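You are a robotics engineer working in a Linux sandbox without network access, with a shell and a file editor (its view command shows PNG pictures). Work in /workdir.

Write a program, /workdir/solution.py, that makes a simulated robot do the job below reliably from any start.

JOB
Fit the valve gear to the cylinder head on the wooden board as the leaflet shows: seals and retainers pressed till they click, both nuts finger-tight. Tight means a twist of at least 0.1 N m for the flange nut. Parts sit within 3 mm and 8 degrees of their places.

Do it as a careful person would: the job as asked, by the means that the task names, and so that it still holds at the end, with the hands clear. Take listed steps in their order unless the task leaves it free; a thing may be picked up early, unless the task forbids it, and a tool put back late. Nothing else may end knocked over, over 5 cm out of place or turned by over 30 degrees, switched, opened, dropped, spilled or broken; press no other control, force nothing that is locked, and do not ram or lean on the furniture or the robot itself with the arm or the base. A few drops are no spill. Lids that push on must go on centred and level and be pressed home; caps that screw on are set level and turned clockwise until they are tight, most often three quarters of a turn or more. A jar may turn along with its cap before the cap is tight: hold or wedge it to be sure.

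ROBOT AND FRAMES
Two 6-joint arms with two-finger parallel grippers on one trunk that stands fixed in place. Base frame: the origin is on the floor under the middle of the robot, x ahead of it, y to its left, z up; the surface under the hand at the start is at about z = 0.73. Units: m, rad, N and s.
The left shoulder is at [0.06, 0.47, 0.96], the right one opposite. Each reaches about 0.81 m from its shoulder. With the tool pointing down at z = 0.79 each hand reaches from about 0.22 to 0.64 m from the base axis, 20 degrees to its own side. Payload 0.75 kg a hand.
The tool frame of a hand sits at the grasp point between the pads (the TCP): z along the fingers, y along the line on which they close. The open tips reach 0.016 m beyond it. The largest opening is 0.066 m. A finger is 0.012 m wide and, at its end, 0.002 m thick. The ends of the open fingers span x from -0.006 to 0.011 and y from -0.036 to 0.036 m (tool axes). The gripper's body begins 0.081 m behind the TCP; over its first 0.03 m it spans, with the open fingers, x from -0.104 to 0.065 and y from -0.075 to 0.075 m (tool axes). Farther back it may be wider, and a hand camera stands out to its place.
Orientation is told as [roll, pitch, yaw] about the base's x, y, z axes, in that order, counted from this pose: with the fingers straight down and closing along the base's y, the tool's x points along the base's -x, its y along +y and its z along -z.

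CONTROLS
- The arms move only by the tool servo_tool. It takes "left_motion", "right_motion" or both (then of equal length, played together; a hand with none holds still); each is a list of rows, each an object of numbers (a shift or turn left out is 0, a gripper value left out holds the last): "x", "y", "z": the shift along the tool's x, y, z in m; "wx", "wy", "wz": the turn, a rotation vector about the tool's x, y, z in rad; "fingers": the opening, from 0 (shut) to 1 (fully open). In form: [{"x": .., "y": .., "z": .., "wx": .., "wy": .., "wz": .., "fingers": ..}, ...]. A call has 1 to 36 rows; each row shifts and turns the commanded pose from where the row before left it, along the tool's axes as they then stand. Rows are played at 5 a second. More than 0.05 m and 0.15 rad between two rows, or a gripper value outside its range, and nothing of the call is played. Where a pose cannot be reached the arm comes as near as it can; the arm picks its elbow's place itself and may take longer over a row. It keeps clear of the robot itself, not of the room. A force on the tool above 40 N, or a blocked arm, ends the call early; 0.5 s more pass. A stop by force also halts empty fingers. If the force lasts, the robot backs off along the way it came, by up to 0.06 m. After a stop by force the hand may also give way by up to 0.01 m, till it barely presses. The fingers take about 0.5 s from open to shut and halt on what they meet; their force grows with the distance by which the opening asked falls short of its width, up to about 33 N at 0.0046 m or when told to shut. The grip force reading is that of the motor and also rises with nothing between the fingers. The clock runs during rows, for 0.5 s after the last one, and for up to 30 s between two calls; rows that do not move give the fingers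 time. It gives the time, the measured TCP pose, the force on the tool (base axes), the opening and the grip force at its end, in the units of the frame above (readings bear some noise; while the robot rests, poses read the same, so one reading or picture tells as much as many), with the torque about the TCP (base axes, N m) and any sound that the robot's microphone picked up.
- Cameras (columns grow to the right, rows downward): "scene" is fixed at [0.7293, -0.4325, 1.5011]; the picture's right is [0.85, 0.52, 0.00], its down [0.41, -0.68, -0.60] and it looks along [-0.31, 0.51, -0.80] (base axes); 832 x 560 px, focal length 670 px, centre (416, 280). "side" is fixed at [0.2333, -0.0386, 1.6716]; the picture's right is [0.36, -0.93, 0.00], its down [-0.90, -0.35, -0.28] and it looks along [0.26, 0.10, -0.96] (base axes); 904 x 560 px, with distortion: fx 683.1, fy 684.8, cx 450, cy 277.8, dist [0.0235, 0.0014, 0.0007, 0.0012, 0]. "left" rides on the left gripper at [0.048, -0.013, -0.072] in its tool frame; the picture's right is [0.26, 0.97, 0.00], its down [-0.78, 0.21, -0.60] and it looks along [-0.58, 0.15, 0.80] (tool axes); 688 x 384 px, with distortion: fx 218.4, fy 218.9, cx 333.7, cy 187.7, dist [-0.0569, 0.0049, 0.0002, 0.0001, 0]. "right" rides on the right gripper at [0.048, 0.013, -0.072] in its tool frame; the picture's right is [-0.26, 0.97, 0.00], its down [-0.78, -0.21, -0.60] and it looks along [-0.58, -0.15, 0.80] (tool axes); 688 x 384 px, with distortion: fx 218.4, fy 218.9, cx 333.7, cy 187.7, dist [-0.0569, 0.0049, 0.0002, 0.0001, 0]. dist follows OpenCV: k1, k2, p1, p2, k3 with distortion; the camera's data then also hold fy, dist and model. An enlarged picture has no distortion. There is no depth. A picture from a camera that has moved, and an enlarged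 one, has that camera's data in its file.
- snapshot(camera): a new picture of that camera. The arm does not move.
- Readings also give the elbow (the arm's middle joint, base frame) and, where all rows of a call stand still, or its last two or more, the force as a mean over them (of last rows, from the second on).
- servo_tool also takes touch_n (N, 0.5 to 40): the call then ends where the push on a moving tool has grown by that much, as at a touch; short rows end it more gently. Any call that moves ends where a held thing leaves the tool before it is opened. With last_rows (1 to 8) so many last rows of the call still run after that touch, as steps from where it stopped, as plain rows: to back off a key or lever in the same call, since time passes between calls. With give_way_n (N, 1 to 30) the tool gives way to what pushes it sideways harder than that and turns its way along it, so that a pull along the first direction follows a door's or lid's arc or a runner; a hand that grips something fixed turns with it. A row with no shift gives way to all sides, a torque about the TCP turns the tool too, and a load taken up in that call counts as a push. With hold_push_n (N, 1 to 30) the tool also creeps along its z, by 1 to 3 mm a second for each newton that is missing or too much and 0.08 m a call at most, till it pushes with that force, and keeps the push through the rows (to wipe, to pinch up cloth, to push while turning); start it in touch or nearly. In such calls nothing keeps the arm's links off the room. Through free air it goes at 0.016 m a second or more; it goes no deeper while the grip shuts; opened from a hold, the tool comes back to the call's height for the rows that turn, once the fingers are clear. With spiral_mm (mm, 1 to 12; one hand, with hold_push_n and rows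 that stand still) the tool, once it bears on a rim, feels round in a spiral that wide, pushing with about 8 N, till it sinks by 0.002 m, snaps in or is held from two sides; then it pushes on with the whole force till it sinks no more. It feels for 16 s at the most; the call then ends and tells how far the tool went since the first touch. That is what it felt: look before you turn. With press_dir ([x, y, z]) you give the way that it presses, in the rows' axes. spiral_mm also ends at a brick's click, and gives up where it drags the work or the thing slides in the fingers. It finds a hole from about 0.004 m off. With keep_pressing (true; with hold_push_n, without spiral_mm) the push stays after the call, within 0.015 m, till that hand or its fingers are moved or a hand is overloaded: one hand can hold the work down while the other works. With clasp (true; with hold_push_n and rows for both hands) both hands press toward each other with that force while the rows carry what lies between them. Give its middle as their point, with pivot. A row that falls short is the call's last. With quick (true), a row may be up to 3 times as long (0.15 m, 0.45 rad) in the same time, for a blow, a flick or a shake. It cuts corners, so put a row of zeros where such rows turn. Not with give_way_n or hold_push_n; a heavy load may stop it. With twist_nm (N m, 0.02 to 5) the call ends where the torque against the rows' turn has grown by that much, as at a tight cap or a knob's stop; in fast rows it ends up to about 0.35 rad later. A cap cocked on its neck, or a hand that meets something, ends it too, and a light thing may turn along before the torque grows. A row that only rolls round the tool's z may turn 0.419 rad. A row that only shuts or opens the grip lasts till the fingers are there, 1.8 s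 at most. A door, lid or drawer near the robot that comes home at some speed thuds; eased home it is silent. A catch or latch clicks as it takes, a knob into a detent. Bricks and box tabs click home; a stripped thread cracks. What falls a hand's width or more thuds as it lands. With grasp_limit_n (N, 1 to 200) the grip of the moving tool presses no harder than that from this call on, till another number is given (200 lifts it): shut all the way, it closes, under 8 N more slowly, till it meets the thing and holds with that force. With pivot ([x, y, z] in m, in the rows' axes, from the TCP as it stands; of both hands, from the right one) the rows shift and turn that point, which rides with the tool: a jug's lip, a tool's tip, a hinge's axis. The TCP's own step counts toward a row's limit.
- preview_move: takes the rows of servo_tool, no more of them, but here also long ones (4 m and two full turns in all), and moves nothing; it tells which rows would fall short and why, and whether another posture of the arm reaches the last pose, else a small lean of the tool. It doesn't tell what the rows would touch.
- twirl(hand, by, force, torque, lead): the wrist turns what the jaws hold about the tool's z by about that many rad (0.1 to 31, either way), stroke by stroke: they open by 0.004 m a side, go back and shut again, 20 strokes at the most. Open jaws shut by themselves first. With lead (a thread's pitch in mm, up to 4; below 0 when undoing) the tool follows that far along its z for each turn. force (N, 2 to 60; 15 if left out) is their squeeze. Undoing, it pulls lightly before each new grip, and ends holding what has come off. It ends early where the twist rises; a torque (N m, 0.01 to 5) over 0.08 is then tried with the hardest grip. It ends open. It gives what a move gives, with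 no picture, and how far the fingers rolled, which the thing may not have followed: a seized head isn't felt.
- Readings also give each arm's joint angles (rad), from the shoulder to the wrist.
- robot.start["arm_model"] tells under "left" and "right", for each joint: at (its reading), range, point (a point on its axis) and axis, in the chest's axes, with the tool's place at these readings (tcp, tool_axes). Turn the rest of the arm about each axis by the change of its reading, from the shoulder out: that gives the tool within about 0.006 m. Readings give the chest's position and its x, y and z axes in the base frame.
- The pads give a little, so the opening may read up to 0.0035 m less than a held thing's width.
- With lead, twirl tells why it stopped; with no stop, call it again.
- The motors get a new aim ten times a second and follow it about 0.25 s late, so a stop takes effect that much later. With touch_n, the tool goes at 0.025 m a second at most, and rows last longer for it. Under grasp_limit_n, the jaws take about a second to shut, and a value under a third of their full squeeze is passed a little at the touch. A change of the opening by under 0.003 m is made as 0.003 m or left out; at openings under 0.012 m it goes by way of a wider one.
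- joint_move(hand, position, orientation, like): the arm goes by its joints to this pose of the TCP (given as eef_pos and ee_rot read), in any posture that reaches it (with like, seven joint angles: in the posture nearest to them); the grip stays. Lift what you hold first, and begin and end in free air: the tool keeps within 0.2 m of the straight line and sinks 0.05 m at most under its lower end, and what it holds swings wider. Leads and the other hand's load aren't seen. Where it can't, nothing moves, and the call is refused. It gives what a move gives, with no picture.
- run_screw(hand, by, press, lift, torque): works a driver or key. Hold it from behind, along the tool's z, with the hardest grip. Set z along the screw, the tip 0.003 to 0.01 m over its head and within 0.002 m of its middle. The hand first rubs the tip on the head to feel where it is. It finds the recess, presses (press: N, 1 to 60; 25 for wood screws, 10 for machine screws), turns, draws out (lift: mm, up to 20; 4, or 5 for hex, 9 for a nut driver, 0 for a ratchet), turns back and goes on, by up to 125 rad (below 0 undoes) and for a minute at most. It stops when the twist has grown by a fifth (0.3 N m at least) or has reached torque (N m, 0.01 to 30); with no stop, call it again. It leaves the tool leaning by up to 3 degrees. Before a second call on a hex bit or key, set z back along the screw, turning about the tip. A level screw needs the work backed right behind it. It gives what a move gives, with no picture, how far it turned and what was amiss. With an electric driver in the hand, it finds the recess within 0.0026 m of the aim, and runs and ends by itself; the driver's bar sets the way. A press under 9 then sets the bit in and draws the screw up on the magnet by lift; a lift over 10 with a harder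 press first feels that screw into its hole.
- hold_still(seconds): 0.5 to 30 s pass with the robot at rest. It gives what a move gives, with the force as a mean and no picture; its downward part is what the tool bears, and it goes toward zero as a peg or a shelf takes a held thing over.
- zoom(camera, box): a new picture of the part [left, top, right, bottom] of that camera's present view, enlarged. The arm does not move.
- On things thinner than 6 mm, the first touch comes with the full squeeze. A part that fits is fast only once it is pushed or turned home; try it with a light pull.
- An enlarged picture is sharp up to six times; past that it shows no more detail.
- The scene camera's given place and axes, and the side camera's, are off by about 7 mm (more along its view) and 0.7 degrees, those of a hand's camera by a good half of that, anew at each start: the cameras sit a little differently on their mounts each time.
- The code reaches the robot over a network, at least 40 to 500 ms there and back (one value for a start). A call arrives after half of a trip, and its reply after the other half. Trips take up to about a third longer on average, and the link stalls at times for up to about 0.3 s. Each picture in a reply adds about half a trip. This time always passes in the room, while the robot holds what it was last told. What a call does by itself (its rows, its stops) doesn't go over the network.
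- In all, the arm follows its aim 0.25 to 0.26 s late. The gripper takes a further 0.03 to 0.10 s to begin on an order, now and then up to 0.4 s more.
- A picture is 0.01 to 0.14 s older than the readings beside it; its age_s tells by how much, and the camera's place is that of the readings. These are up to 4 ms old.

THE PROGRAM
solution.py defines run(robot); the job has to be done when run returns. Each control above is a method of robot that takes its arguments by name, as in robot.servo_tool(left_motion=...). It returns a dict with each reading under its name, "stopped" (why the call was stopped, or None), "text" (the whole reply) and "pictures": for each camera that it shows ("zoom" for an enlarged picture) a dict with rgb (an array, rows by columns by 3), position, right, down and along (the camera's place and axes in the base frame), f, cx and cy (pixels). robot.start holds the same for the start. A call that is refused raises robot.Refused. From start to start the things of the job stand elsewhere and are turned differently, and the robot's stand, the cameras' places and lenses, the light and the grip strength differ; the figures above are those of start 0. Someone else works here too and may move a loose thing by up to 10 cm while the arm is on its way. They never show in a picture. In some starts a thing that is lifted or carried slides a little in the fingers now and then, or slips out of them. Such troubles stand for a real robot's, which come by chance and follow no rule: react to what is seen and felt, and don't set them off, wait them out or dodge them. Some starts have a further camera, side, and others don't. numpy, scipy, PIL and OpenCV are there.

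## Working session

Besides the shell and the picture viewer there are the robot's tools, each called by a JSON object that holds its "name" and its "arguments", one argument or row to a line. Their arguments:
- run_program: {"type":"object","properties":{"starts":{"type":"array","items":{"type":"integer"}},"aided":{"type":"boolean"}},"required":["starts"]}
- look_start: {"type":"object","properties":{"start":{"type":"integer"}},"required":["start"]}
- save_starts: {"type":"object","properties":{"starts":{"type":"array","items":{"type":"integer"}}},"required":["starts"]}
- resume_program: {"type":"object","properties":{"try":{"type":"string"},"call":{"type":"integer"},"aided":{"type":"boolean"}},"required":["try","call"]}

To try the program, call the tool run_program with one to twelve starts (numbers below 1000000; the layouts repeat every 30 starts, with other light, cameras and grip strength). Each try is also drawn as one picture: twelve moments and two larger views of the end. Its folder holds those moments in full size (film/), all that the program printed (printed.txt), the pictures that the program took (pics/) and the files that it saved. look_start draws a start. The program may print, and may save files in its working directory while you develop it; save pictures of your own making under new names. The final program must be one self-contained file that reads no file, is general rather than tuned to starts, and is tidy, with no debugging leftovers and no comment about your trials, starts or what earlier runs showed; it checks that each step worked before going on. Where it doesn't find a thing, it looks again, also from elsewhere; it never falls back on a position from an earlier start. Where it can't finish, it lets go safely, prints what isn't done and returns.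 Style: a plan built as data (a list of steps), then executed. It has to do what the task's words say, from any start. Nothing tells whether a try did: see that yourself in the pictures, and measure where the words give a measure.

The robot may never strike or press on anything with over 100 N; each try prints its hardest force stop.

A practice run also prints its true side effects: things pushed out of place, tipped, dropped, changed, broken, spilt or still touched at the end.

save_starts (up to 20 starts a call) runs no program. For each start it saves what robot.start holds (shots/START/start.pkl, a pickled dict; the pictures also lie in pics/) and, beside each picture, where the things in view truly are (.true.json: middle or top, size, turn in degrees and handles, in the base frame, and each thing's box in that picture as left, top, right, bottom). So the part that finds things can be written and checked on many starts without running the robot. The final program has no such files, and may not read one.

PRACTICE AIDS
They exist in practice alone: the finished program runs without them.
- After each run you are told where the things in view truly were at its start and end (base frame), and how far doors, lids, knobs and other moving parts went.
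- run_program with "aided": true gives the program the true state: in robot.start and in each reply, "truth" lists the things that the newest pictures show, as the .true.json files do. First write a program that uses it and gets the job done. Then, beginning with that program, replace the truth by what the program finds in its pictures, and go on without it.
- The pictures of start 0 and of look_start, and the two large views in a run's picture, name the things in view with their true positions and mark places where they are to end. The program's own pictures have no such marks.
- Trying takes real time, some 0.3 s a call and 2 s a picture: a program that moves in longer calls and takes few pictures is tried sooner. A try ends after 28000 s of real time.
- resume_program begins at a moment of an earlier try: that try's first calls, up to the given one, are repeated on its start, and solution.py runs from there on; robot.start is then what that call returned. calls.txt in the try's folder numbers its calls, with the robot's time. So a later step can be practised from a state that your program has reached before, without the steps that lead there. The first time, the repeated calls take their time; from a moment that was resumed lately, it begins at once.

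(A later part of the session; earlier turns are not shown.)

```bash
cd /workdir && cat src/h_work.py src/i_fit.py src/j_plan.py
```

```text
# ---------------------------------------------------------------- handling the parts

class Handler(Bench):
    """Picks parts up and watches them in the fingers and on the head."""

    def place_of(self, post, level):
        return carry(self.head_pose, np.array([*post, level]) * MM)

    def level_of(self, pose):
        return (pose[2, 3] - self.head_pose[2, 3]) / MM

    def sight(self, arm, part, pose, span, spread, turns=(0.0,), level=False):
        """Looks for a part within span of a pose. Gives how sure the find is, and its pose."""
        shape = part.kind.shape
        view = self.view(arm, carry(pose, shape.middle), max(shape.radius, shape.height / 2) * 1.15 + span, part)
        guesses = [pose @ upright([0, 0, 0], turn) for turn in turns]
        fits = [refine([view], shape, guess, guess, spread, (7, 5, 3, 2, 2)) for guess in guesses]
        _, found = max(fits + [locate([view], shape, guesses, span, spread, 0.0003, level)], key=lambda fit: fit[0])
        score, found = polish([view], shape, found, pose @ upright([0, 0, 0], yaw_of(inverse(pose) @ found)), spread)
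        score *= min(1.0, 0.2 + 3 * float(part.kind.likeness(view.colour(carry(found, shape.face)))))
        keep(part.kind.name, view, shape=shape, fit=found, score=score, prior=pose, screens=view.screens)
        return score, found

    def sight_head(self, arm, point):
        """Measures the head's pose anew from this hand's camera."""
        view = self.view(arm, point, 0.05, self.head)
        spread = [0.002] * 3 + [0.005, 0.005, 0.02]
        score, pose = refine([view], self.head, self.head_pose, self.head_pose, spread, (8, 6, 4, 3, 2, 2))
        if score < 0.5:
            guesses = [self.head_pose @ upright([0, 0, 0], turn * DEG) for turn in (-6, -3, 0, 3, 6)]
            score, pose = max((score, pose), locate([view], self.head, guesses, 0.012, spread, 0.0008, True, 5),
                              key=lambda fit: fit[0])
        keep('head', view, shape=self.head, fit=pose, score=score, prior=self.head_pose, screens=view.screens)
        note('head', round(score, 2), difference(pose, self.head_pose) * 1e3)
        if score < 0.35:
            raise Trouble('the head is not where it was')
        self.move_head(upright(pose[:3, 3], yaw_of(pose)))

    def move_head(self, pose):
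        for part in self.parts:
            if part.post is not None:
                part.pose = pose @ inverse(self.head_pose) @ part.pose
        self.head_pose = pose

    def headings(self, kind, yaw, keyed):
        period = kind.shape.period if keyed else 6 * DEG
        return yaw + np.arange(period / 2, 2 * np.pi, period)

    def pick_stance(self, arm, part, tilt):
        kind = part.kind
        return self.stance(arm, kind.grasp(tilt), part.pose[:3, 3], 0.04, kind.width * MM + 0.012,
                           self.headings(kind, yaw_of(part.pose), kind in (NUT, CARRIER)), self.obstacles(part))

    def post_stance(self, arm, kind, post, tilt):
        return self.stance(arm, kind.grasp(tilt), self.place_of(post, kind.release),
                           (kind.entry + 16 - kind.release) * MM, kind.width * MM + 0.005,
                           self.headings(kind, yaw_of(self.head_pose), kind is CARRIER), self.obstacles())

    def choose(self, kind, post):
        """The part, the arm, the lean of its hand and the heading at the head that suit a post best."""
        options = []
        for arm in self.arms:
            loose = [part for part in self.parts if part.kind is kind and part.post is None
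                     and np.linalg.norm(part.pose[:3, 3] - arm.shoulder) < 0.76]
            for tilt in TILTS if loose else ():
                cost, heading = self.post_stance(arm, kind, post, tilt)
                options += [(cost + self.pick_stance(arm, part, tilt)[0] + 3 * tilt, part, arm, tilt, heading)
                            for part in loose if cost < 10]
        options = [option for option in options if option[0] < 20]
        if not options:
            raise Trouble(f'no {kind.name} was found within reach')
        note('choose', kind.name, post, [(round(float(o[0]), 1), o[2].name[0], round(o[3] / DEG), round(o[4] / DEG) % 360) for o in sorted(options, key=lambda o: o[0])[:3]])
        return min(options, key=lambda option: option[0])[1:]

    def pick(self, arm, part, tilt):
        kind, height = part.kind, part.pose[2, 3]
        heading = self.pick_stance(arm, part, tilt)[1]
        above = kind.shape.height - kind.corner * MM + 0.004
        slant = rot(UP * heading) @ [-0.8 * np.tan(tilt), 0, 0]
        self.travel(arm, upright(part.pose[:3, 3] + (UP + slant) * (above + 0.015), heading) @ kind.grasp(tilt),
                    kind.width * MM + 0.012, slant)
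        for span, turns in ((0.008, kind.turns), (0.003, (0.0,))):
            prior = upright(np.r_[part.pose[:2, 3], height], yaw_of(part.pose))
            score, pose = self.sight(arm, part, prior, span, [0.004, 0.004, 0.0007, 0.005, 0.005, 0.2], turns, True)
            note('see', round(score, 2), difference(pose, prior) * 1e3)
            if score < 0.35:
                raise Trouble(f'the {kind.name} is not where it was seen')
            if kind in (NUT, CARRIER):
                heading += wrapped(yaw_of(pose) - yaw_of(part.pose), kind.shape.period)
            part.pose = pose
            goal = upright(pose[:3, 3], heading) @ kind.grasp(tilt)
            arm.hover(shifted(goal, (UP + slant) * above), TIP, 0.0012, slant)
        if not arm.lower(TIP, carry(goal, TIP), 0.006, slant):
            raise Trouble(f'the hand did not get down to the {kind.name}')
        note('  at', difference(arm.tool(), goal) * 1e3)
        arm.set_fingers(0)
        part.held = inverse(arm.tool()) @ part.pose
        self.check_hold(arm, part)
        arm.move(arm.line(shifted(arm.tool(arm.aim), UP * 0.02), 0.004))

    def check_hold(self, arm, part):
        """Measures how the part lies in the fingers."""
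        kind = part.kind
        if arm.width < kind.width * MM - 0.005:
            raise Trouble(f'the {kind.name} is not in the fingers')
        score, pose = self.sight(arm, part, arm.tool() @ part.held, 0.003, [0.001] * 3 + [0.05] * 3)
        if score < 0.36:
            score, pose = max((score, pose), self.sight(arm, part, arm.tool() @ part.held, 0.008, [0.003] * 3 + [0.2] * 3),
                              key=lambda fit: fit[0])
        held = inverse(arm.tool()) @ pose
        note('hold', round(score, 2), arm.width, held[:3, 3] * 1e3, difference(held, part.held) * 1e3)
        if score > 0.27:
            part.held = held

    def tool_for(self, part, place, axes):
        """The tool's pose, near these axes, that has the held part stand upright at a place."""
        axes = rot(np.cross(axes @ part.held[:3, 2], UP)) @ axes
        if part.kind is CARRIER:
            axes = rot(UP * wrapped(yaw_of(self.head_pose) - yaw_of(axes @ part.held[:3, :3]), np.pi)) @ axes
        return frame(place - axes @ part.held[:3, 3], axes)

    def rise_to(self, arm, level):
        """Lifts the fingertips straight up to a height above the deck."""
        tool = arm.tool(arm.aim)
        rise = max(self.head_pose[2, 3] + level * MM - carry(tool, TIP)[2], 0.003)
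        arm.move(arm.line(shifted(tool, UP * rise), 0.008))


class Fitter(Handler):
    """The steps of the job."""

    def fitted(self, kind, post):
        return next((part for part in self.parts if part.kind is kind and part.post == post), None)

    def thread(self, arm, part, post, axes):
        """Brings the held part over its post and down along it, lifting it and aiming anew where it sticks."""
        kind, start = part.kind, part.kind.entry + 4
        self.travel(arm, self.tool_for(part, self.place_of(post, kind.entry + 16), axes))
        outward = unit((self.place_of(post, 0) - arm.shoulder) * [1, 1, 0])
        self.check_hold(arm, part)
        for ahead, aside in AIMS:
            self.sight_head(arm, self.place_of(post, kind.entry - 10))
            foot, aim = part.held[:3, 3], (ahead * outward + aside * np.cross(UP, outward)) * MM
            arm.hover(self.tool_for(part, self.place_of(post, start) + aim, axes), foot, 0.0007)
            done = arm.lower(foot, self.place_of(post, kind.release) + aim, 0.006, sway=0.002)
            self.check_hold(arm, part)
            pose = arm.tool() @ part.held
            note('down', done, (inverse(self.head_pose) @ pose)[:3, 3] * 1e3, 'lag', round(arm.lag(foot) * 1e3, 1))
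            if self.level_of(pose) < kind.release + 1.2:
                return
            start = min(self.level_of(pose), kind.entry) + 4
            arm.press(0, foot)
        raise Trouble(f'the {kind.name} does not go down its post')

    def find_on_post(self, arm, part, post):
        """Looks whether a part sits on a post. Gives its pose."""
        kind = part.kind
        self.sight_head(arm, self.place_of(post, 30))
        prior = upright(self.place_of(post, kind.seated), yaw_of(part.pose))
        score, pose = self.sight(arm, part, prior, 0.005, [0.001, 0.001, 0.004, 0.05, 0.05, 0.3], kind.turns)
        note('seated', round(score, 2), (inverse(self.head_pose) @ pose)[:3, 3] * 1e3, rotvec(pose[:3, :3])[:2] * 1e3)
        off = difference(pose, prior)
        if score < 0.3 or np.hypot(*off[:2]) > 0.003 or off[2] > 0.0025 or pose[2, 2] < np.cos(7 * DEG):
            raise Trouble(f'the {kind.name} is not seen in its place')
        return pose

    def fit(self, kind, post):
        part, arm, tilt, heading = self.choose(kind, post)
        self.pick(arm, part, tilt)
        self.thread(arm, part, post, leaning(heading, tilt))
        part.pose, part.held = arm.tool() @ part.held, None
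        arm.set_fingers(kind.width * MM + 0.006)
        self.rise_to(arm, max(kind.seated + kind.shape.height / MM + 8, 35))
        part.pose, part.post = self.find_on_post(arm, part, post), post

    def stand_by(self, kind, post):
        """The arm, the lean of its hand and the heading that suit work on a fitted part best."""
        options = [(self.post_stance(arm, kind, post, tilt), arm, tilt) for arm in self.arms for tilt in TILTS[1:3]]
        (cost, heading), arm, tilt = min(options, key=lambda option: option[0][0] + option[1].parked)
        if cost == np.inf:
            raise Trouble(f'the {kind.name} is out of reach')
        return arm, tilt, heading

    def press(self, kind, post):
        """Presses a part home, a fingertip on each side of the stem, till it clicks."""
        part, (arm, tilt, heading) = self.fitted(kind, post), self.stand_by(kind, post)
        axes, top = leaning(heading, tilt), self.level_of(part.pose) + kind.shape.height / MM
        self.travel(arm, frame(self.place_of(post, top + 16) - axes @ TIP, axes), 0.02)
        self.sight_head(arm, self.place_of(post, 30))
        arm.hover(frame(self.place_of(post, top + 5) - axes @ TIP, axes), TIP, 0.001)
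        arm.set_fingers(0.0073 if kind is SEAL else 0.013)
        if arm.lower(TIP, self.place_of(post, top - 3), 0.003):
            raise Trouble(f'the fingers missed the {kind.name}')
        note('touch', (arm.place(TIP) - self.place_of(post, top)) * 1e3, arm.width)
        for force in range(8, 41, 4):
            if part.clicked or not arm.press(force, TIP):
                break
            note('press', force, (arm.place(TIP) - self.place_of(post, top)) * 1e3, arm.reply.get(arm.name + '_mean force'))
            part.clicked = 'snap' in arm.heard
        arm.press(0, TIP)
        self.rise_to(arm, top + 10)
        arm.set_fingers(0.02)
        if not part.clicked:
            raise Trouble(f'the {kind.name} did not click')

    def tighten(self, kind, post):
        """Runs a nut down in strokes about its own axis, till it stays behind the twisting fingers."""
        nut, tilt, opening = self.fitted(kind, post), 35 * DEG, 0.026
        arm = min(self.arms, key=lambda arm: np.linalg.norm(self.place_of(post, 0) - arm.shoulder))
        middle = arm.heading_to(self.place_of(post, 0))
        self.travel(arm, upright(nut.pose[:3, 3] + UP * 0.02, middle + 30 * DEG) @ kind.grasp(tilt), opening)
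        friction, twist, near = 0.0, 0.0, False
        for stroke in range(70):
            if near or stroke % 3 == 0:
                expected = yaw_of(inverse(self.head_pose) @ nut.pose)
                self.sight_nut(arm, nut)
                slipped = (yaw_of(inverse(self.head_pose) @ nut.pose) - expected + 10 * DEG) % kind.shape.period - 10 * DEG
                note('nut', stroke, round(self.level_of(nut.pose), 1), 'slipped', round(slipped / DEG), 'twist', round(twist, 2))
                if near and slipped > 10 * DEG and twist > 0.12:
                    return
                near = self.level_of(nut.pose) < NUT_HOME + 1.3
            heading = middle + 15 * DEG + wrapped(yaw_of(nut.pose) + 15 * DEG - middle, kind.shape.period)
            goal = upright(nut.pose[:3, 3], heading) @ kind.grasp(tilt)
            if stroke == 0:
                arm.hover(shifted(goal, UP * 0.011), TIP, 0.001)
                arm.lower(TIP, carry(goal, TIP), 0.005)
            arm.hover(goal, TIP, 0.0012)
            arm.set_fingers(0)
            if arm.width < kind.width * MM - 0.004:
                raise Trouble('the fingers missed the nut')
            turn = 40 * DEG if near else heading - middle + 30 * DEG
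            turn, twist = self.turn_nut(arm, nut, turn, 4 if near else 1, friction)
            arm.set_fingers(opening)
            arm.move(arm.arc(nut.pose[:3, 3], kind.shape.period if not near else turn))
            friction = abs(arm.twist())
        raise Trouble('the nut does not come tight')

    def sight_nut(self, arm, nut):
        self.sight_head(arm, nut.pose[:3, 3])
        prior = upright(self.place_of(nut.post, self.level_of(nut.pose)), yaw_of(nut.pose))
        score, pose = self.sight(arm, nut, prior, 0.003, [0.001, 0.001, 0.002, 0.02, 0.02, 0.3], NUT.turns)
        if score < 0.3:
            raise Trouble('the nut is not seen on its stud')
        nut.pose = upright(pose[:3, 3], yaw_of(pose))

    def turn_nut(self, arm, nut, angle, stages, friction):
        """Turns the gripped nut clockwise, stopping once it has resisted twice. Gives the turn and the highest twist."""
        centre, start, twists = nut.pose[:3, 3], arm.tool(), []
        while len(twists) < stages and sum(twist > 0.15 for twist in twists) < 2:
            if not arm.play(arm.rows(arm.arc(centre, -angle / stages, 0.002 / stages)) + [STILL]):
                raise Trouble(f'the {arm.name} arm was stopped: {arm.reply["stopped"]}')
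            twists.append(arm.twist() - friction)
        turn = -difference(arm.tool(), start)[5]
        note('turn', round(turn / DEG), np.array(twists) * 100, arm.width, (arm.tool() @ inverse(start) @ nut.pose - nut.pose)[:3, 3] * 1e3)
        nut.pose = upright(centre - UP * PITCH * turn / (2 * np.pi), yaw_of(nut.pose) - turn)
        return turn, max(twists)


# ---------------------------------------------------------------- the plan

@dataclass(frozen=True)
class Step:
    action: str
    kind: Kind
    post: tuple


def make_plan():
    """The leaflet's steps in their order."""
    plan = []
    for kind, posts, actions in ((SEAT, Head.STEMS, ['fit']), (SEAL, Head.STEMS, ['fit', 'press']),
                                 (INNER, Head.STEMS, ['fit']), (OUTER, Head.STEMS, ['fit']),
                                 (RETAINER, Head.STEMS, ['fit', 'press']), (CARRIER, [(0.0, 0.0)], ['fit']),
                                 (NUT, Head.STUDS, ['fit', 'tighten'])):
        plan += [Step(action, kind, post) for post in posts[::-1] for action in actions]
    return plan
```

```bash
cd /workdir && cat src/b_shape1.py src/b_shape2.py src/c_view.py
```

```text
# ---------------------------------------------------------------- shapes (sizes in mm)

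def circle(x, y, radius, z, count):
    angle = (np.arange(count) + 0.5) * 2 * np.pi / count
    c, s = np.cos(angle), np.sin(angle)
    return np.c_[x + radius * c, y + radius * s, z + 0 * c], np.c_[-s, c, 0 * c]


def segment(a, b, count):
    a, b = np.asarray(a, float), np.asarray(b, float)
    along = (np.arange(count)[:, None] + 0.5) / count
    return a + along * (b - a), np.tile(unit(b - a), (count, 1))


def joined(edges):
    return np.vstack([e[0] for e in edges]), np.vstack([e[1] for e in edges])


def polygon(corners, z, spacing):
    corners = np.c_[corners, np.full(len(corners), z)]
    return joined([segment(a, b, max(1, round(np.linalg.norm(b - a) / spacing)))
                   for a, b in zip(corners, np.roll(corners, -1, 0))])


def limbs(eye, cone, count):
    """The two outlines of an upright cone (x, y, r0, z0, r1, z1) as seen from eye."""
    x, y, r0, z0, r1, z1 = cone
    reach = r0 + (r1 - r0) / (z1 - z0) * (eye[2] - z0)
    middle = np.arctan2(eye[1] - y, eye[0] - x)
    half = np.arccos(np.clip(reach / np.hypot(eye[0] - x, eye[1] - y), -1, 1))
    return joined([segment([x + r0 * np.cos(a), y + r0 * np.sin(a), z0],
                           [x + r1 * np.cos(a), y + r1 * np.sin(a), z1], count)
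                   for a in (middle - half, middle + half)])


def behind_cones(points, eye, cones, slack=0.1):
    """Which points the upright cones hide from eye."""
    if not len(cones):
        return np.zeros(len(points), bool)
    x, y, r0, z0, r1, z1 = np.asarray(cones, float).T
    px, py, pz = points.T[:, :, None]
    dx, dy, dz = (eye - points).T[:, :, None]
    dz = np.where(np.abs(dz) < 1e-9, 1e-9, dz)
    ends = np.array([z0 + slack - pz, z1 - slack - pz]) / dz
    low, high = np.maximum(ends.min(0), 0), np.minimum(ends.max(0), 1)
    slope = (r1 - r0) / (z1 - z0)
    r, dr, px, py = r0 - slack + slope * (pz - z0), slope * dz, px - x, py - y
    a, b, c = dx * dx + dy * dy - dr * dr, px * dx + py * dy - r * dr, px * px + py * py - r * r
    nearest = np.clip(-b / np.maximum(a, 1e-9), low, np.maximum(high, low))
    t = np.array([low, high, nearest])
    return ((high > low) & ((a * t * t + 2 * b * t + c).min(0) < 0)).any(1)


def behind_block(points, eye, planes, slack=0.0):
    """Which points a convex block, given by its planes, hides from eye."""
    start = points @ planes[:, :3].T + planes[:, 3] + slack
    rate = (eye - points) @ planes[:, :3].T
    cross = -start / np.where(np.abs(rate) < 1e-12, 1e-12, rate)
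    enter = np.where(rate < 0, cross, 0).max(1, initial=0)
    leave = np.where(rate >= 0, cross, 1).min(1, initial=1)
    return enter < leave


class Shape:
    """Gives the edges that show from a point of view: places and directions, in its own frame."""
    cones = ()
    middle = np.zeros(3)

    def edges(self, eye):
        points, directions = self.outline(eye / MM)
        keep = ~self.hides(points, eye / MM)
        return points[keep] * MM, directions[keep]

    def hides(self, points, eye):
        return behind_cones(points, eye, self.cones)

    def columns(self):
        return np.array([(0, 0, self.radius, self.height)])


class Head(Shape):
    """The cylinder head, with its origin on the deck between the valve stems."""
    STEMS = ((-24.0, 0.0), (24.0, 0.0))
    STUDS = ((0.0, -32.0), (0.0, 32.0))
    STEM = ((4.9, 0, 4.9, 14.8), (4.9, 14.8, 4.2, 16), (2.65, 16, 2.65, 44.8), (2.65, 44.8, 1.87, 46))
    STUD = ((9.41, 0, 7.96, 40), (3.61, 40, 3.61, 58.5), (3.91, 58.5, 3.91, 70), (3.91, 70, 2.9, 72))
    RIM = ((32.48, -50.16), (37.28, -48.47), (43.16, -44.11), (46.64, -37.57), (47.9, -30.58), (47.9, 21.89),
           (46.77, 34.37), (42.34, 55.12), (39.21, 60.97), (34.75, 64.75), (29.73, 66.31))
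    RIM_HEIGHT, RIM_WIDTH, HEIGHT = 4.57, 3.56, 56.0
    middle = np.array([0, 0, 0.025])

    def __init__(self):
        self.cones = [xy + c for xy in self.STEMS for c in self.STEM]
        self.cones += [xy + c for xy in self.STUDS for c in self.STUD]
        half = np.array(self.RIM)
        self.corners = np.vstack([half, half[::-1] * [-1, 1]])
        outer, self.rim_way = polygon(self.corners, self.RIM_HEIGHT, 3.0)
        self.inward = np.cross(UP, self.rim_way)
        self.inner = outer + self.RIM_WIDTH * self.inward
        angle = np.linspace(-np.pi / 2, np.pi / 2, 7)
        end = np.c_[23.38 + 6.83 * np.cos(angle), 6.83 * np.sin(angle)]
        slot = polygon(np.vstack([end, -end]) + [0, 53.83], 0, 3.6)
        self.flat = joined([(outer, self.rim_way), (self.inner, self.rim_way), slot])
        rings = [circle(x, y, r, z, n) for x, y in self.STEMS
                 for r, z, n in ((4.9, 0, 16), (4.2, 16, 16), (2.65, 16, 10), (1.87, 46, 10))]
        rings += [circle(x, y, r, z, n) for x, y in self.STUDS
                  for r, z, n in ((9.41, 0, 24), (7.96, 40, 24), (3.61, 40, 12), (3.91, 58.5, 12), (2.9, 72, 12))]
        self.fixed = joined([self.flat] + rings)

    def columns(self):
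        """Upright cylinders (x, y, radius, top) that stand for it as an obstacle."""
        posts = [(x, y, max(r0, r1), top) for x, y, r0, _, r1, top in self.cones]
        rim = [(x, y, 2.5, self.RIM_HEIGHT) for x, y, _ in (self.inner - self.RIM_WIDTH / 2 * self.inward)[::2]]
        return np.array(posts + rim + [(0, 0, 73, 0)] + [(x, y, 30, 0) for x, y in grid([-33, 33], [-44, 44])]) * MM

    def outline(self, eye):
        facing = (unit(eye - self.inner) * self.inward).sum(1) > 0.25
        foot = self.inner[facing] * [1, 1, 0], self.rim_way[facing]
        sides = [limbs(eye, c, round((c[5] - c[3]) / 2.4)) for c in self.cones if c[5] - c[3] > 3]
        return joined([self.fixed, foot] + sides)


class Ring(Shape):
    """A turned part, with its origin in the middle of its foot. The profile runs up its outside."""
    period = 0.0

    def __init__(self, profile, marks, face):
        self.cones = [(0, 0, *a, *b) for a, b in zip(profile, profile[1:]) if b[1] - a[1] > 0.25]
        self.fixed = joined([circle(0, 0, r, z, int(16 + 4 * r)) for r, z in marks])
        self.face = circle(0, 0, *face, 24)[0] * MM
        self.radius, self.height = np.max(profile, 0) * MM
        self.middle = UP * self.height / 2
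        self.top = joined([circle(0, 0, r, marks[-1][1], int(16 + 4 * r)) for r, z in marks if marks[-1][1] - z < 1])

    def outline(self, eye):
        return joined([self.fixed] + [limbs(eye, c, round(c[5] - c[3]) + 1) for c in self.cones if c[5] - c[3] > 2])


class Nut(Ring):
    period = 60 * DEG

    def __init__(self, flats=14.13, flange=8.98, brim=0.98, neck=2.0, height=12.1, bore=4.3):
        super().__init__([(flange, 0), (flange, brim), (flats / 2, neck), (flats / 2, height)],
                         [(flange, 0), (flange, brim), (bore, height)], (5.8, height))
        angles = (np.arange(6) + 0.5) * self.period
        corners = np.c_[np.cos(angles), np.sin(angles)] * flats / 3 ** 0.5
        self.fixed = joined([self.fixed, polygon(corners, height, 0.9)]
                            + [segment([x, y, neck], [x, y, height], 9) for x, y in corners])
        self.block = ConvexHull([(x, y, z) for x, y in corners for z in (neck, height)]).equations
        self.cones, self.top = self.cones[:-1], joined([self.top, polygon(corners * 0.98, height, 0.9)])

    def outline(self, eye):
        return self.fixed

    def hides(self, points, eye):
        return super().hides(points, eye) | behind_block(points, eye, self.block, 0.1)


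class Spring(Shape):
    """A coil of twelve straight pieces a turn, with its origin in the middle of its foot."""
    period = 360 * DEG

    def __init__(self, coil, wire, turns, levels):
        steps = np.arange(round(turns[-1] * 12) + 1) / 12
        knots = np.c_[coil * np.cos(steps * 2 * np.pi), coil * np.sin(steps * 2 * np.pi), np.interp(steps, turns, levels)]
        self.path, self.way = joined([segment(a, b, 2) for a, b in zip(knots, knots[1:])])
        self.coil, self.wire, self.face = coil, wire, self.path[-48::2] * MM
        self.radius, self.height = (coil + wire) * MM, (levels[-1] + wire) * MM
        self.middle = UP * self.height / 2
        self.top = joined([circle(0, 0, coil * 0.98 + side * wire, levels[-1] - wire, 40) for side in (-1, 1)])

    def outline(self, eye):
        across = self.wire * unit(np.cross(self.way, eye - self.path))
        return np.vstack([self.path + across, self.path - across]), np.vstack([self.way, self.way])

    def hides(self, points, eye):
        sight = unit(eye - self.path)
        local = eye - points
        nearer = np.linalg.norm(local, axis=1)[:, None] - np.linalg.norm(eye - self.path, axis=1) > 1.5 * self.wire
        cover = np.hypot(self.wire * 0.9, 0.08 * self.coil) / np.linalg.norm(eye - self.path, axis=1)
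        return (nearer & (unit(local) @ sight.T > np.cos(cover))).any(1)


class Carrier(Shape):
    """The rocker carrier, its bar along y, with its origin in the middle of its foot."""
    period = 180 * DEG

    def __init__(self, width=8.98, length=41.9, height=18.06, bore=4.46, arm=5.0, reach=24.0, tip=17.0):
        corners = np.array([(1, 1), (-1, 1), (-1, -1), (1, -1)]) * [width, length]
        self.top = joined([polygon(corners, height, 1.5)] + [circle(0, y, bore, height, 30) for _, y in Head.STUDS])
        self.fixed = joined([self.top, polygon(corners, 0, 2.5)] + [segment([x, y, 0], [x, y, height], 9) for x, y in corners])
        self.block = ConvexHull([(x, y, z) for x, y in corners for z in (0, height)]).equations
        self.rocker = ConvexHull(grid([-reach - arm, reach + arm], [-arm, arm], [3, tip - 2])).equations
        self.face = grid([-6, 6], np.linspace(-38, 38, 12), [height]) * MM
        self.radius, self.height = np.hypot(width, length) * MM, height * MM
        self.middle = UP * self.height / 2

    def outline(self, eye):
        return self.fixed

    def hides(self, points, eye):
        return behind_block(points, eye, self.block, 0.1) | behind_block(points, eye, self.rocker)

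    def columns(self):
        return np.array([(0, y, 11, 18) for y in range(-33, 34, 11)] + [(x, 0, 6, 18) for x in (-24, -15, 15, 24)]) * MM


class Fingers(Shape):
    """The two fingers at an opening, in the frame of the tool."""
    CORNER = np.array([7.94, 0, 15.77])

    def __init__(self, opening):
        self.opening, edges, self.blocks = opening / MM, [], []
        for side in (-1, 1):
            tip, middle, root = (self.section(side, back) for back in (0, 36, 75))
            edges += [segment(tip[k], middle[k], 30) for k in range(3)] + [segment(tip[0], tip[1], 14)]
            self.blocks.append(ConvexHull(np.vstack([tip, root])).equations)
        self.fixed = joined(edges)

    def section(self, side, back):
        inner = self.opening / 2 + 0.097 * back
        outer = inner + 1.64 + 0.352 * back
        rear, front = -2.02 - 0.355 * back, self.CORNER[0] + 0.194 * back
        return np.c_[[rear, front, front, rear], side * np.array([inner, inner, outer, outer]), [self.CORNER[2] - back] * 4]

    def outline(self, eye):
        return self.fixed

    def hides(self, points, eye):
        return behind_block(points, eye, self.blocks[0], 0.1) | behind_block(points, eye, self.blocks[1], 0.1)

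    def skin(self):
        """Points all over the fingers, and over the face of the gripper's body."""
        points = [grid(np.linspace(-104, 65, 18), np.linspace(-75, 75, 16), [-81])]
        for side in (-1, 1):
            for back in np.r_[0:20:2.5, 20:76:5]:
                corners = self.section(side, back)
                points += [corners, polygon(corners[:, :2], corners[0, 2], 5.0)[0]]
            points.append(grid(np.linspace(-28, 30, 8), side * (self.opening / 2 + np.array([4, 18, 32])), [-40, -55, -70]))
        return np.vstack(points) * MM


# ---------------------------------------------------------------- pictures

def camera_frame(picture):
    return frame(picture['position'], square(np.c_[picture['right'], picture['down'], picture['along']]))


class View:
    """An undistorted picture, the pose of its camera, and the things known to stand in its way."""

    def __init__(self, picture, pose, screens=()):
        self.image = picture['rgb'].astype(np.float32)
        self.f, self.centre = float(picture['f']), np.array([picture['cx'], picture['cy']]) - 0.5
        self.size = np.array(self.image.shape[1::-1])
        self.pose, self.screens, self.cache = pose, list(screens), {}
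        level = cv2.blur(self.image.mean(2), (81, 81))[..., None]
        self.even = self.image * 130 / (level + 30)

    @property
    def eye(self):
        return self.pose[:3, 3]

    def project(self, points):
        local = (points - self.eye) @ self.pose[:3, :3]
        return self.centre + self.f * local[..., :2] / np.maximum(local[..., 2:], 1e-4)

    def ray(self, pixel):
        return unit(self.pose[:3, :3] @ np.r_[(pixel - self.centre) / self.f, 1])

    def shows(self, points):
        pixels = self.project(points)
        seen = ((pixels > 4) & (pixels < self.size - 4)).all(1)
        for shape, pose in self.screens:
            back = inverse(pose)
            seen &= ~shape.hides(carry(back, points) / MM, carry(back, self.eye) / MM)
        return seen

    def trace(self, shape, pose, everything=False):
        """The edges of a shape at a pose: their places, their pixels and their normals in the picture."""
        points, ways = shape.edges(carry(inverse(pose), self.eye))
        points, ways = carry(pose, points), ways @ pose[:3, :3].T
        if not everything:
            seen = self.shows(points)
            points, ways = points[seen], ways[seen]
        pixels = self.project(points)
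        along = unit(self.project(points + 1e-5 * ways) - pixels)
        return points, pixels, along[:, ::-1] * [-1, 1]

    def gradient(self, blur):
        if blur not in self.cache:
            soft = cv2.GaussianBlur(self.even, (0, 0), blur)
            self.cache[blur] = [cv2.Sobel(soft, -1, dx, 1 - dx, ksize=1) * (blur / 2) for dx in (1, 0)]
        return self.cache[blur]

    def match(self, pixels, normals, reach):
        """How far along each normal the likeliest edge lies, and how clear it is."""
        offsets = np.arange(-reach, reach + 0.01, 0.5)
        across, total = normals[:, ::-1] * [-1, 1], 0
        for side in (-2, 0, 2):
            places = ((pixels + side * across)[:, None] + offsets[:, None] * normals[:, None]).astype(np.float32)
            for part, normal in zip(self.gradient(1.0 if reach < 6 else 1.5), normals.T):
                total = total + cv2.remap(part, places, None, cv2.INTER_LINEAR) * normal[:, None, None]
        slope = np.linalg.norm(total, axis=2) / 3
        mid = slope[:, 1:-1]
        peaks = np.where((mid >= slope[:, :-2]) & (mid > slope[:, 2:]), mid / (mid + 6), 0)
        best = (peaks * np.exp(-0.5 * (offsets[1:-1] / (0.6 * reach)) ** 2)).argmax(1)
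        rows = np.arange(len(pixels))
        a, b, c = (slope[rows, best + k] for k in range(3))
        found = (peaks[rows, best] > 0) & (b > 2.5)
        offset = offsets[best + 1] + 0.25 * (a - c) / np.minimum(a - 2 * b + c, -1e-6)
        return np.where(found, offset, 0), np.where(found, b / (b + 6), 0)

    def pull(self, points, normals):
        """How many pixels each edge moves along its normal for each metre that its point moves."""
        local = (points - self.eye) @ self.pose[:3, :3]
        rate = np.c_[normals, -(normals * local[:, :2]).sum(1) / local[:, 2]] * self.f / local[:, 2:]
        return rate @ self.pose[:3, :3].T

    def colour(self, points):
        """The usual colour at those of these points that show."""
        pixels = self.project(points[self.shows(points)]).astype(int)
        return np.median(self.even[pixels[:, 1], pixels[:, 0]], 0) if len(pixels) else np.zeros(3)

    def flattened(self, corner, counts, step):
        """The picture as it lies on a level plane, rows along x."""
        places = corner + step * grid(np.arange(counts[0]), np.arange(counts[1]), [0])
        pixels = self.project(places).reshape(counts[0], counts[1], 2).astype(np.float32)
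        return cv2.remap(self.even, pixels, None, cv2.INTER_LINEAR, borderMode=cv2.BORDER_REPLICATE)


def edge_field(image, blur=1.0):
    """Each pixel's edge as a vector of twice its angle, of length 1 for a clear edge."""
    soft = cv2.GaussianBlur(image, (0, 0), 0.6)
    gx, gy = cv2.Sobel(soft, -1, 1, 0) / 8, cv2.Sobel(soft, -1, 0, 1) / 8
    field = np.dstack([(gx * gx - gy * gy).sum(2), (2 * gx * gy).sum(2)])
    return cv2.GaussianBlur(field / ((gx * gx + gy * gy).sum(2) + 100)[..., None], (0, 0), blur)


def stencil(pixels, normals, shape):
    pixels = np.rint(pixels).astype(int)
    inside = ((pixels >= 0) & (pixels < shape[1::-1])).all(1)
    doubled = np.c_[normals[:, 0] ** 2 - normals[:, 1] ** 2, 2 * normals[:, 0] * normals[:, 1]]
    mask = np.zeros((shape[0], shape[1], 2), np.float32)
    np.add.at(mask, (pixels[inside, 1], pixels[inside, 0]), doubled[inside] / len(pixels))
    return mask


def refine(views, shape, pose, prior, spread, reaches=(10, 7, 5, 3, 2, 2)):
    """Draws a pose onto the edges in the views. Gives the share of its edges that fit, and the pose."""
    stiffness = np.diag(1 / np.square(spread))
    for reach in reaches:
        rates, gaps, weights = [], [], []
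        for view in views:
            points, pixels, normals = view.trace(shape, pose)
            if len(points):
                gap, weight = view.match(pixels, normals, reach)
                pull = view.pull(points, normals)
                rates.append(np.c_[pull, np.cross(points - pose[:3, 3], pull)])
                gaps.append(gap)
                weights.append(weight)
        if sum(map(len, gaps)) < 20:
            return 0.0, pose
        rate, gap, weight = np.vstack(rates), np.concatenate(gaps), np.concatenate(weights)
        step, strayed = np.zeros(6), difference(pose, prior)
        for tolerance in reach * np.array([0.7, 0.45, 0.3, 0.25]):
            trust = weight / (1 + ((gap - rate @ step) / tolerance) ** 2) ** 2 / (2 * tolerance) ** 2
            step = np.linalg.solve(rate.T @ (trust[:, None] * rate) + stiffness,
                                   rate.T @ (trust * gap) - stiffness @ strayed)
        pose = nudged(pose, step)
    return float((weight * np.exp(-0.5 * (gap - rate @ step) ** 2)).mean()), pose


def locate(views, shape, guesses, span, spread, grain, level=False, best=3):
    """Slides each guess over the first view by up to span, and refines the best of them."""
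    view = views[0]
    scale = view.f / np.linalg.norm(carry(guesses[0], shape.middle) - view.eye)
    shrink = max(1.0, scale * grain)
    field = edge_field(cv2.resize(view.even, None, fx=1 / shrink, fy=1 / shrink, interpolation=cv2.INTER_AREA))
    border = int(scale * span / shrink) + 1
    padded = cv2.copyMakeBorder(field, border, border, border, border, cv2.BORDER_CONSTANT)
    ranked = []
    for guess in guesses:
        _, pixels, normals = view.trace(shape, guess, everything=not level and span > 0.01)
        if len(pixels) < 20:
            continue
        scores = cv2.matchTemplate(padded, stencil((pixels + 0.5) / shrink - 0.5, normals, field.shape), cv2.TM_CCORR)
        slide = np.array(np.unravel_index(scores.argmax(), scores.shape))[::-1] - border
        middle = carry(guess, shape.middle)
        ray = view.ray(view.project(middle) + shrink * slide)
        if level:
            pose = shifted(guess, view.eye + ray * (middle[2] - view.eye[2]) / ray[2] - middle)
        else:
            pose = turned(guess, view.eye, np.cross(unit(middle - view.eye), ray))
        ranked.append((scores.max(), pose))
    ranked.sort(key=lambda entry: -entry[0])
    reaches = [r for r in (14, 10, 10, 7, 7) if r <= 3 * shrink + 4] + [5, 3, 2, 2]
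    fits = [refine(views, shape, pose, pose, spread, reaches) for _, pose in ranked[:best]]
    return max(fits, key=lambda entry: entry[0], default=(0.0, guesses[0]))


def polish(views, shape, pose, prior, spread, step=0.0006):
    """Refines again from poses all round, so as not to hang on the wrong one of two close edges."""
    best = refine(views, shape, pose, prior, spread, (3, 2, 2))
    for _ in range(3):
        sight = unit(best[1][:3, 3] - views[0].eye)
        side = unit(np.cross(UP, sight))
        ways = [sign * way for sign in (-1, 1) for way in (side, np.cross(sight, side), 4 * sight)]
        trial = max((refine(views, shape, shifted(best[1], step * way), prior, spread, (6, 4, 3, 2, 2)) for way in ways),
                    key=lambda entry: entry[0])
        if trial[0] < best[0] + 0.01:
            break
        best = trial
    return best


def sweep(view, pattern, yaws, corner, counts, step):
    """How well a flat pattern of edges fits at each place of a level grid, for each yaw."""
    points, ways = pattern
    half = int(np.hypot(*points.T[:2]).max() * MM / step) + 2
    origin = corner + np.array([-step * half, -step * half, points[0, 2] * MM])
    field = edge_field(view.flattened(origin, np.add(counts, 2 * half), step))
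    scores = []
    for yaw in yaws:
        turn = rot(UP * yaw).T
        mask = stencil((points @ turn)[:, 1::-1] * MM / step + half, (ways @ turn)[:, :2] * [1, -1], (2 * half + 1,) * 2)
        scores.append(cv2.matchTemplate(field, mask, cv2.TM_CCORR))
    return np.array(scores)


def summits(scores, count, apart):
    """The places of the highest scores that lie apart from each other."""
    scores, found = scores.copy(), []
    for _ in range(count):
        i, j = np.unravel_index(scores.argmax(), scores.shape)
        found.append((i, j))
        scores[max(0, i - apart):i + apart + 1, max(0, j - apart):j + apart + 1] = -1
    return found
```

```bash
cd /workdir && cat dev/hook.py dev/e17.py dev/rs.py dev/sh.py dev/mk.sh; ls runs | tail; for k in 1 2 3; do echo == $k; cat runs/024_start$k/notes.txt | cut -c1-260 | tail -32; done
```

```text
import pickle, time, base64, zlib
np.set_printoptions(precision=1, suppress=True, linewidth=200)
LOG=[]; CALLS=[]; NOTES=[]
def note(*a):
    t=' '.join(str(x) for x in a); NOTES.append(f'{len(CALLS):4d} {t}')
def pack(x):
    if isinstance(x,Fingers): return ('F',x.opening*MM)
    if isinstance(x,Head): return ('H',)
    return ('K',[k.shape for k in KINDS].index(x))
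def keep(tag,view,**kw):
    if 'shape' in kw: kw['shape']=pack(kw['shape'])
    kw['screens']=[(pack(s),p) for s,p in view.screens]
    LOG.append(dict(tag=tag,call=len(CALLS),pic=dict(rgb=view.image.astype(np.uint8),f=view.f,cx=view.centre[0]+.5,cy=view.centre[1]+.5),pose=view.pose,**kw))
STATES={}
def mark(B,name):
    STATES[name]=dict(call=len(CALLS),head=B.head_pose.copy(),board=B.board,parts=[(KINDS.index(p.kind),p.pose,p.score,p.post,p.held) for p in B.parts],
        arms=[{k:v for k,v in a.__dict__.items() if k not in('robot','reply')} for a in B.arms]); note('MARK',name)
def dump(**kw): pickle.dump(dict(LOG=LOG,CALLS=CALLS,STATES=STATES,NOTES=NOTES,**kw),open('log.pkl','wb'))
class Spy:
    def __init__(s,robot,start=None): s.r=robot; s.start=start or robot.start; s.Refused=robot.Refused
    def __getattr__(s,n):
        def f(**kw):
            r=getattr(s.r,n)(**kw); CALLS.append((n,kw,{k:v for k,v in r.items() if k!='pictures'}))
            if r.get('stopped'): note('STOP',r['stopped'])
            for k in r:
                if k=='heard': note('HEARD',r[k])
            return r
        return f
def restore(robot,blob):
    st,start=pickle.loads(zlib.decompress(base64.b64decode(blob)))
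    for p in start['pictures'].values(): p['rgb']=np.zeros(p['rgb'],np.uint8)
    B=Fitter(Spy(robot,start)); B.head_pose=st['head']; B.board=st.get('board',st['head'][2,3]-.056); B.parts=[Part(KINDS[k],*r) for k,*r in st['parts']]
    for a,d in zip(B.arms,st['arms']): a.__dict__.update(d)
    CALLS.extend([None]*st['call'])
    for a in B.arms: a.read(robot.start)
    return B
def tru(B,names):
    r=B.robot.zoom(camera='scene',box=[380,220,560,400])
    return [(t['name'][-6:],np.round(np.array(t['centre'])*1e3).astype(int).tolist(),t['yaw'],t['tilt']) for t in r.get('truth',[]) if any(n in t['name'] for n in names) and abs(t['centre'][1]-.015)<.06]
def run(robot):
    if 'BLOB' in globals(): B=restore(robot,BLOB); first=int(STATE.split()[0])
    else: B=Fitter(Spy(robot)); first=0
    try:
        if 'BLOB' not in globals():
            for a in B.arms: B.park(a)
            B.find_head(); B.calibrate()
            for a in B.arms:
                B.overlook(a,np.r_[B.head_pose[:2,3]+[0,.15*np.sign(a.shoulder[1])],B.board],[]); B.find_fingers(a)
            B.survey(KINDS)
            note('parts',[(p.kind.name[-4:],round(p.score,2)) for p in B.parts])
        for i,step in list(enumerate(make_plan()))[first:]:
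            mark(B,f'{i} {step.action} {step.kind.name}')
            if step.action=='fit':
                for a in B.arms: a.heard=''
            getattr(B,step.action)(step.kind,step.post)
        for a in B.arms: B.clear(a)
        note('DONE')
    except Trouble as e: note('TROUBLE',e)
    finally:
        dump(start=B.robot.start); open('notes.txt','w').write('\n'.join(NOTES)); print('\n'.join(x[:110] for x in NOTES[-3:]))
# rs.py RUN STEPNO eN : build solution.py resuming from a marked state; prints the call number
import sys,pickle,base64,zlib,subprocess
D=pickle.load(open(f'/workdir/runs/{sys.argv[1]}/log.pkl','rb')); name=[k for k in D['STATES'] if k.split()[0]==sys.argv[2]][0]; st=D['STATES'][name]; start=dict(D['start'])
start['pictures']={k:dict(p,rgb=p['rgb'] if isinstance(p['rgb'],tuple) else p['rgb'].shape) for k,p in start['pictures'].items()}
subprocess.run(['/workdir/dev/mk.sh',sys.argv[3]])
open('/workdir/solution.py','a').write('\nSTATE=%r\nBLOB=%r\n'%(name,base64.b64encode(zlib.compress(pickle.dumps((st,start))))))
print(name,'call',st['call'])
# sh.py RUN calls(comma / a-b) cols width [crop] [raw]
from lib import *
D=pickle.load(open(f'/workdir/runs/{sys.argv[1]}/log.pkl','rb')); want=[]
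for s in sys.argv[2].split(','):
    want+=[s] if not s[0].isdigit() else range(int(s.split('-')[0]),int(s.split('-')[-1])+1)
ims=[]; crop=int(sys.argv[5]) if len(sys.argv)>5 else 688
for l in D['LOG']:
    if l['call'] in want or l['tag'].split()[-1] in want:
        v=mkview(l); P=v.trace(unpack(l['shape']),l['fit'])[0] if 'fit' in l and len(sys.argv)<7 else np.zeros((0,3))
        im=draw(v,P,1,g=.6); w=im.shape[1]; im=im[:,w//2-crop//2:w//2+crop//2].copy()
        ims.append(label(im,f"{l['call']} {l['tag'][-6:]} {l.get('score',0):.2f}"))
mont(ims,int(sys.argv[3]),'/workdir/v/a.png',int(sys.argv[4]))
#!/bin/bash
cd /workdir; cat src/[a-y]_*.py dev/hook.py dev/$1.py > solution.py; python3 -m pyflakes solution.py 2>/dev/null; python3 -c "import ast;ast.parse(open('solution.py').read())"
018_start12
019_start12
020_start12
021_start12
022_start12
023_start12
024_start0
024_start1
024_start2
024_start3
== 1
  45 fingers [0.69, 0.7] [[ 1.2 -0.8  1.2  0.2 -1.4  0.2]
 [ 1.  -0.8  1.6 -1.1 -2.5 -0.8]]
  54 fingers [0.65, 0.68] [[-0.7 -0.8  1.5 -4.  -0.   1.3]
 [-0.8 -0.8  1.6 -3.3 -1.   2.2]]
  67 parts [('rier', 0.82), ('iner', 0.65), ('iner', 0.63), (' nut', 0.59), ('seal', 0.56), ('seat', 0.56), ('ring', 0.49), (' nut', 0.47), ('ring', 0.46), ('ring', 0.44), ('seal', 0.43), ('ring', 0.43), ('seat', 0.43)]
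  67 MARK 0 fit spring seat
  67 choose spring seat (24.0, 0.0) [(4.1, 'l', 30, 298), (4.6, 'l', 35, 298), (5.2, 'r', 40, 64)]
  69 see 0.62 [ 0.7 -0.7  0.  -0.2 -0.7  0.1]
  69   hover [-6.9  2.8 12.7]
  70   hover [ 0.8 -0.7  0.3]
  71 see 0.65 [-0.  -0.3  0.2 -0.1 -0.8  0. ]
  71   hover [ 1.1 -0.3  0.6]
  72   hover [-0.7  0.4 -0. ]
  76   at [-0.2  0.   0.2  4.1  3.3 -3.8]
  78 hold 0.68 0.0265 [ 5.4  0.1 14.1] [-0.6 -0.3  0.6  1.5 -4.6  0.9]
  81 hold 0.63 0.0265 [ 5.4  0.1 14.1] [-0.   0.   0.  -0.2  2.3  4.4]
  82 head 0.69 [-0.1 -0.4  0.1 -0.7 -0.3 -0.2]
  82   hover [-1.8 -0.1  6.5]
  83   hover [-1.6  1.5 -5. ]
  84   hover [ 0.9 -0.9  3.5]
  85   hover [ 0.1 -0.5  1.5]
 102 hold 0.0 0.0261 [ 6.6  1.  14. ] [ 1.2  0.8 -0.1  0.2 -0.  -0.5]
 102 down True [24.3 -1.  11.7] lag -2.6
 105 head 0.68 [ 0.   0.2  0.2 -0.3 -0.   0.3]
 106 seated 0.16 [23.3 -0.6 -1.1] [ 6.4 -3.5]
 106 TROUBLE the spring seat is not seen in its place
== 2
  42 fingers [0.68, 0.7] [[ 0.3  0.3  1.4  1.  -1.  -2. ]
 [ 0.5  0.1  0.8 -0.9 -1.  -2.4]]
  51 fingers [0.69, 0.71] [[ 0.4 -0.6  2.2  1.3 -2.6 -4.7]
 [ 0.8 -0.4  1.2  2.5 -2.7  0.2]]
  78 parts [('rier', 0.81), ('iner', 0.67), (' nut', 0.64), ('iner', 0.63), ('seal', 0.63), (' nut', 0.61), ('seal', 0.57), ('ring', 0.56), ('seat', 0.49), ('ring', 0.46), ('ring', 0.44), ('ring', 0.43)]
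  78 MARK 0 fit spring seat
  78 choose spring seat (24.0, 0.0) [(4.2, 'l', 30, 297), (4.3, 'l', 35, 297), (5.3, 'l', 40, 297)]
  80 see 0.67 [-0.2  0.2 -0.2 -0.6 -0.6  0. ]
  80   hover [ 1.8  6.9 13.3]
  81   hover [ 1.6 -0.4  1.4]
  82   hover [-0.7  1.6 -1.9]
  83   hover [ 0.2 -0.6  0.5]
  84 see 0.67 [ 0.1 -0.2 -0.2 -1.2 -0.8  0.1]
  84   hover [-0.3  0.8  0.2]
  89   at [-0.2  1.1 -0.5 -0.2  4.5 -3.8]
  91 hold 0.73 0.0265 [ 3.2  0.1 13.7] [-1.1 -0.2  0.4  4.8 -6.3 11.5]
  94 hold 0.59 0.0262 [ 3.   0.2 14.1] [-0.2  0.1  0.4 -1.4 -3.8 -0.4]
  95 head 0.66 [-0.9  0.3  0.5 -0.3 -0.9  0.8]
  95   hover [-0.   1.2  8.3]
  96   hover [-1.6  1.  -5.1]
  97   hover [1.  1.  3.1]
  98   hover [ 0.7 -1.2  2.8]
  99   hover [ 0.7 -0.8  1. ]
 100   hover [-0.3  2.1 -4.6]
 101   hover [0.4 0.1 0.4]
 119 hold 0.0 0.0262 [ 2.   0.4 14.2] [-1.   0.2  0.2  2.3 -0.5  0.1]
 119 down True [24.2 -0.2 12.4] lag 5.6
 122 head 0.66 [-0.1 -0.3 -0.3 -0.9 -1.1 -0.3]
 123 seated 0.67 [24.4 -0.7 -0. ] [-17.   -9.8]
 123 MARK 1 fit spring seat
 123 TROUBLE no spring seat was found within reach
== 3
  44 fingers [0.26, 0.22] []
  53 fingers [0.67, 0.71] [[ 1.1 -1.1  2.3  0.1 -1.1  0. ]
 [ 0.9 -1.2  2.4 -1.2 -1.9  3.3]]
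  66 parts [('rier', 0.84), ('iner', 0.72), ('iner', 0.64), ('seat', 0.6), ('seal', 0.56), (' nut', 0.54), ('ring', 0.52), ('seat', 0.5), ('ring', 0.5), ('ring', 0.5), ('seal', 0.49), ('ring', 0.48), (' nut', 0.43)]
  66 MARK 0 fit spring seat
  66 choose spring seat (24.0, 0.0) [(4.6, 'l', 35, 296), (5.1, 'r', 40, 62), (5.2, 'l', 40, 296)]
  68 see 0.72 [ 0.2 -0.7 -0.8  1.   1.3  0.2]
  68   hover [ 2.6 10.7 14.9]
  69   hover [ 2.2 -1.8  1.7]
  70   hover [-0.4 -0.  -0.7]
  71 see 0.74 [ 0.1 -0.2 -0.9  0.6  2.3 -0. ]
  71   hover [-1.   1.7 -0.6]
  72   hover [0.7 0.6 0.2]
  77   at [ 0.9  0.1 -1.1 -1.4  1.6 -1.1]
  79 hold 0.76 0.0264 [ 2.3  2.1 13.3] [ -1.4   2.7   0.7 -26.4   9.7   4.2]
  82 hold 0.68 0.0263 [ 2.2  2.2 13.6] [-0.1  0.1  0.2 -1.   3.3  2.5]
  83 head 0.73 [ 1.   0.   0.2  0.5  0.1 -2.4]
  83   hover [-2.9  2.2  9.3]
  84   hover [1.8 1.3 2.4]
  85   hover [-2.9  1.8 -4.3]
  86   hover [ 1.  -1.6  1.5]
  87   hover [-0.9 -0.8  0.1]
  88   hover [ 1.1  0.5 -0.5]
  89   hover [ 0.8 -0.8  2.1]
 105 hold 0.0 0.0263 [ 1.2  2.5 13.7] [-1.   0.3  0.2  0.1  1.4  1.2]
 105 down True [23.7 -0.2 11.8] lag 1.2
 108 head 0.74 [-0.3 -0.9 -0.6 -0.7  0.5 -1.6]
 109 seated 0.0 [24.  0.  0.] [0. 0.]
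 109 TROUBLE the spring seat is not seen in its place
```

```bash
cd /workdir && cat dev/lib.py | head -60; cd dev; python3 sh.py 024_start3 82,105,108,109 2 688 && cp ../v/a.png ../v/b.png; python3 sh.py 024_start1 81,102,105,106 2 688
```

```text
import glob,pickle,time,json,sys,os
exec(''.join(open(f).read() for f in sorted(glob.glob('/workdir/src/[a-z]_*.py'))))
np.set_printoptions(precision=4,suppress=True,linewidth=200)
def draw(v,P,scale=1,im=None,col=(0,0,255),g=1.):
    if im is None: im=cv2.resize((255*(v.image[...,::-1]/255)**g).astype(np.uint8),None,fx=scale,fy=scale,interpolation=cv2.INTER_CUBIC)
    for u in (v.project(P)+.5)*scale-.5:
        if np.abs(u).max()<5000: cv2.circle(im,(int(round(u[0]*8)),int(round(u[1]*8))),7,col,-1,cv2.LINE_AA,3)
    return im
def mont(ims,cols,out,w=None):
    if w: ims=[cv2.resize(i,(w,int(i.shape[0]*w/i.shape[1])),interpolation=cv2.INTER_AREA) for i in ims]
    h=max(i.shape[0] for i in ims); W=max(i.shape[1] for i in ims); ims=[np.pad(i,((0,h-i.shape[0]),(0,W-i.shape[1]),(0,0))) for i in ims]
    while len(ims)%cols: ims.append(ims[0]*0)
    cv2.imwrite(out,np.vstack([np.hstack(ims[i:i+cols]) for i in range(0,len(ims),cols)]))
def label(im,t): cv2.putText(im,str(t),(3,16),0,.55,(0,255,255),1,cv2.LINE_AA); return im
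def note(*a): print(*a)
def keep(*a,**k): pass
def unpack(x): return Fingers(x[1]) if x[0]=='F' else Head() if x[0]=='H' else KINDS[x[1]].shape
def mkview(l): return View(l['pic'],l['pose'],[(unpack(s),p) for s,p in l.get('screens',[])])
```

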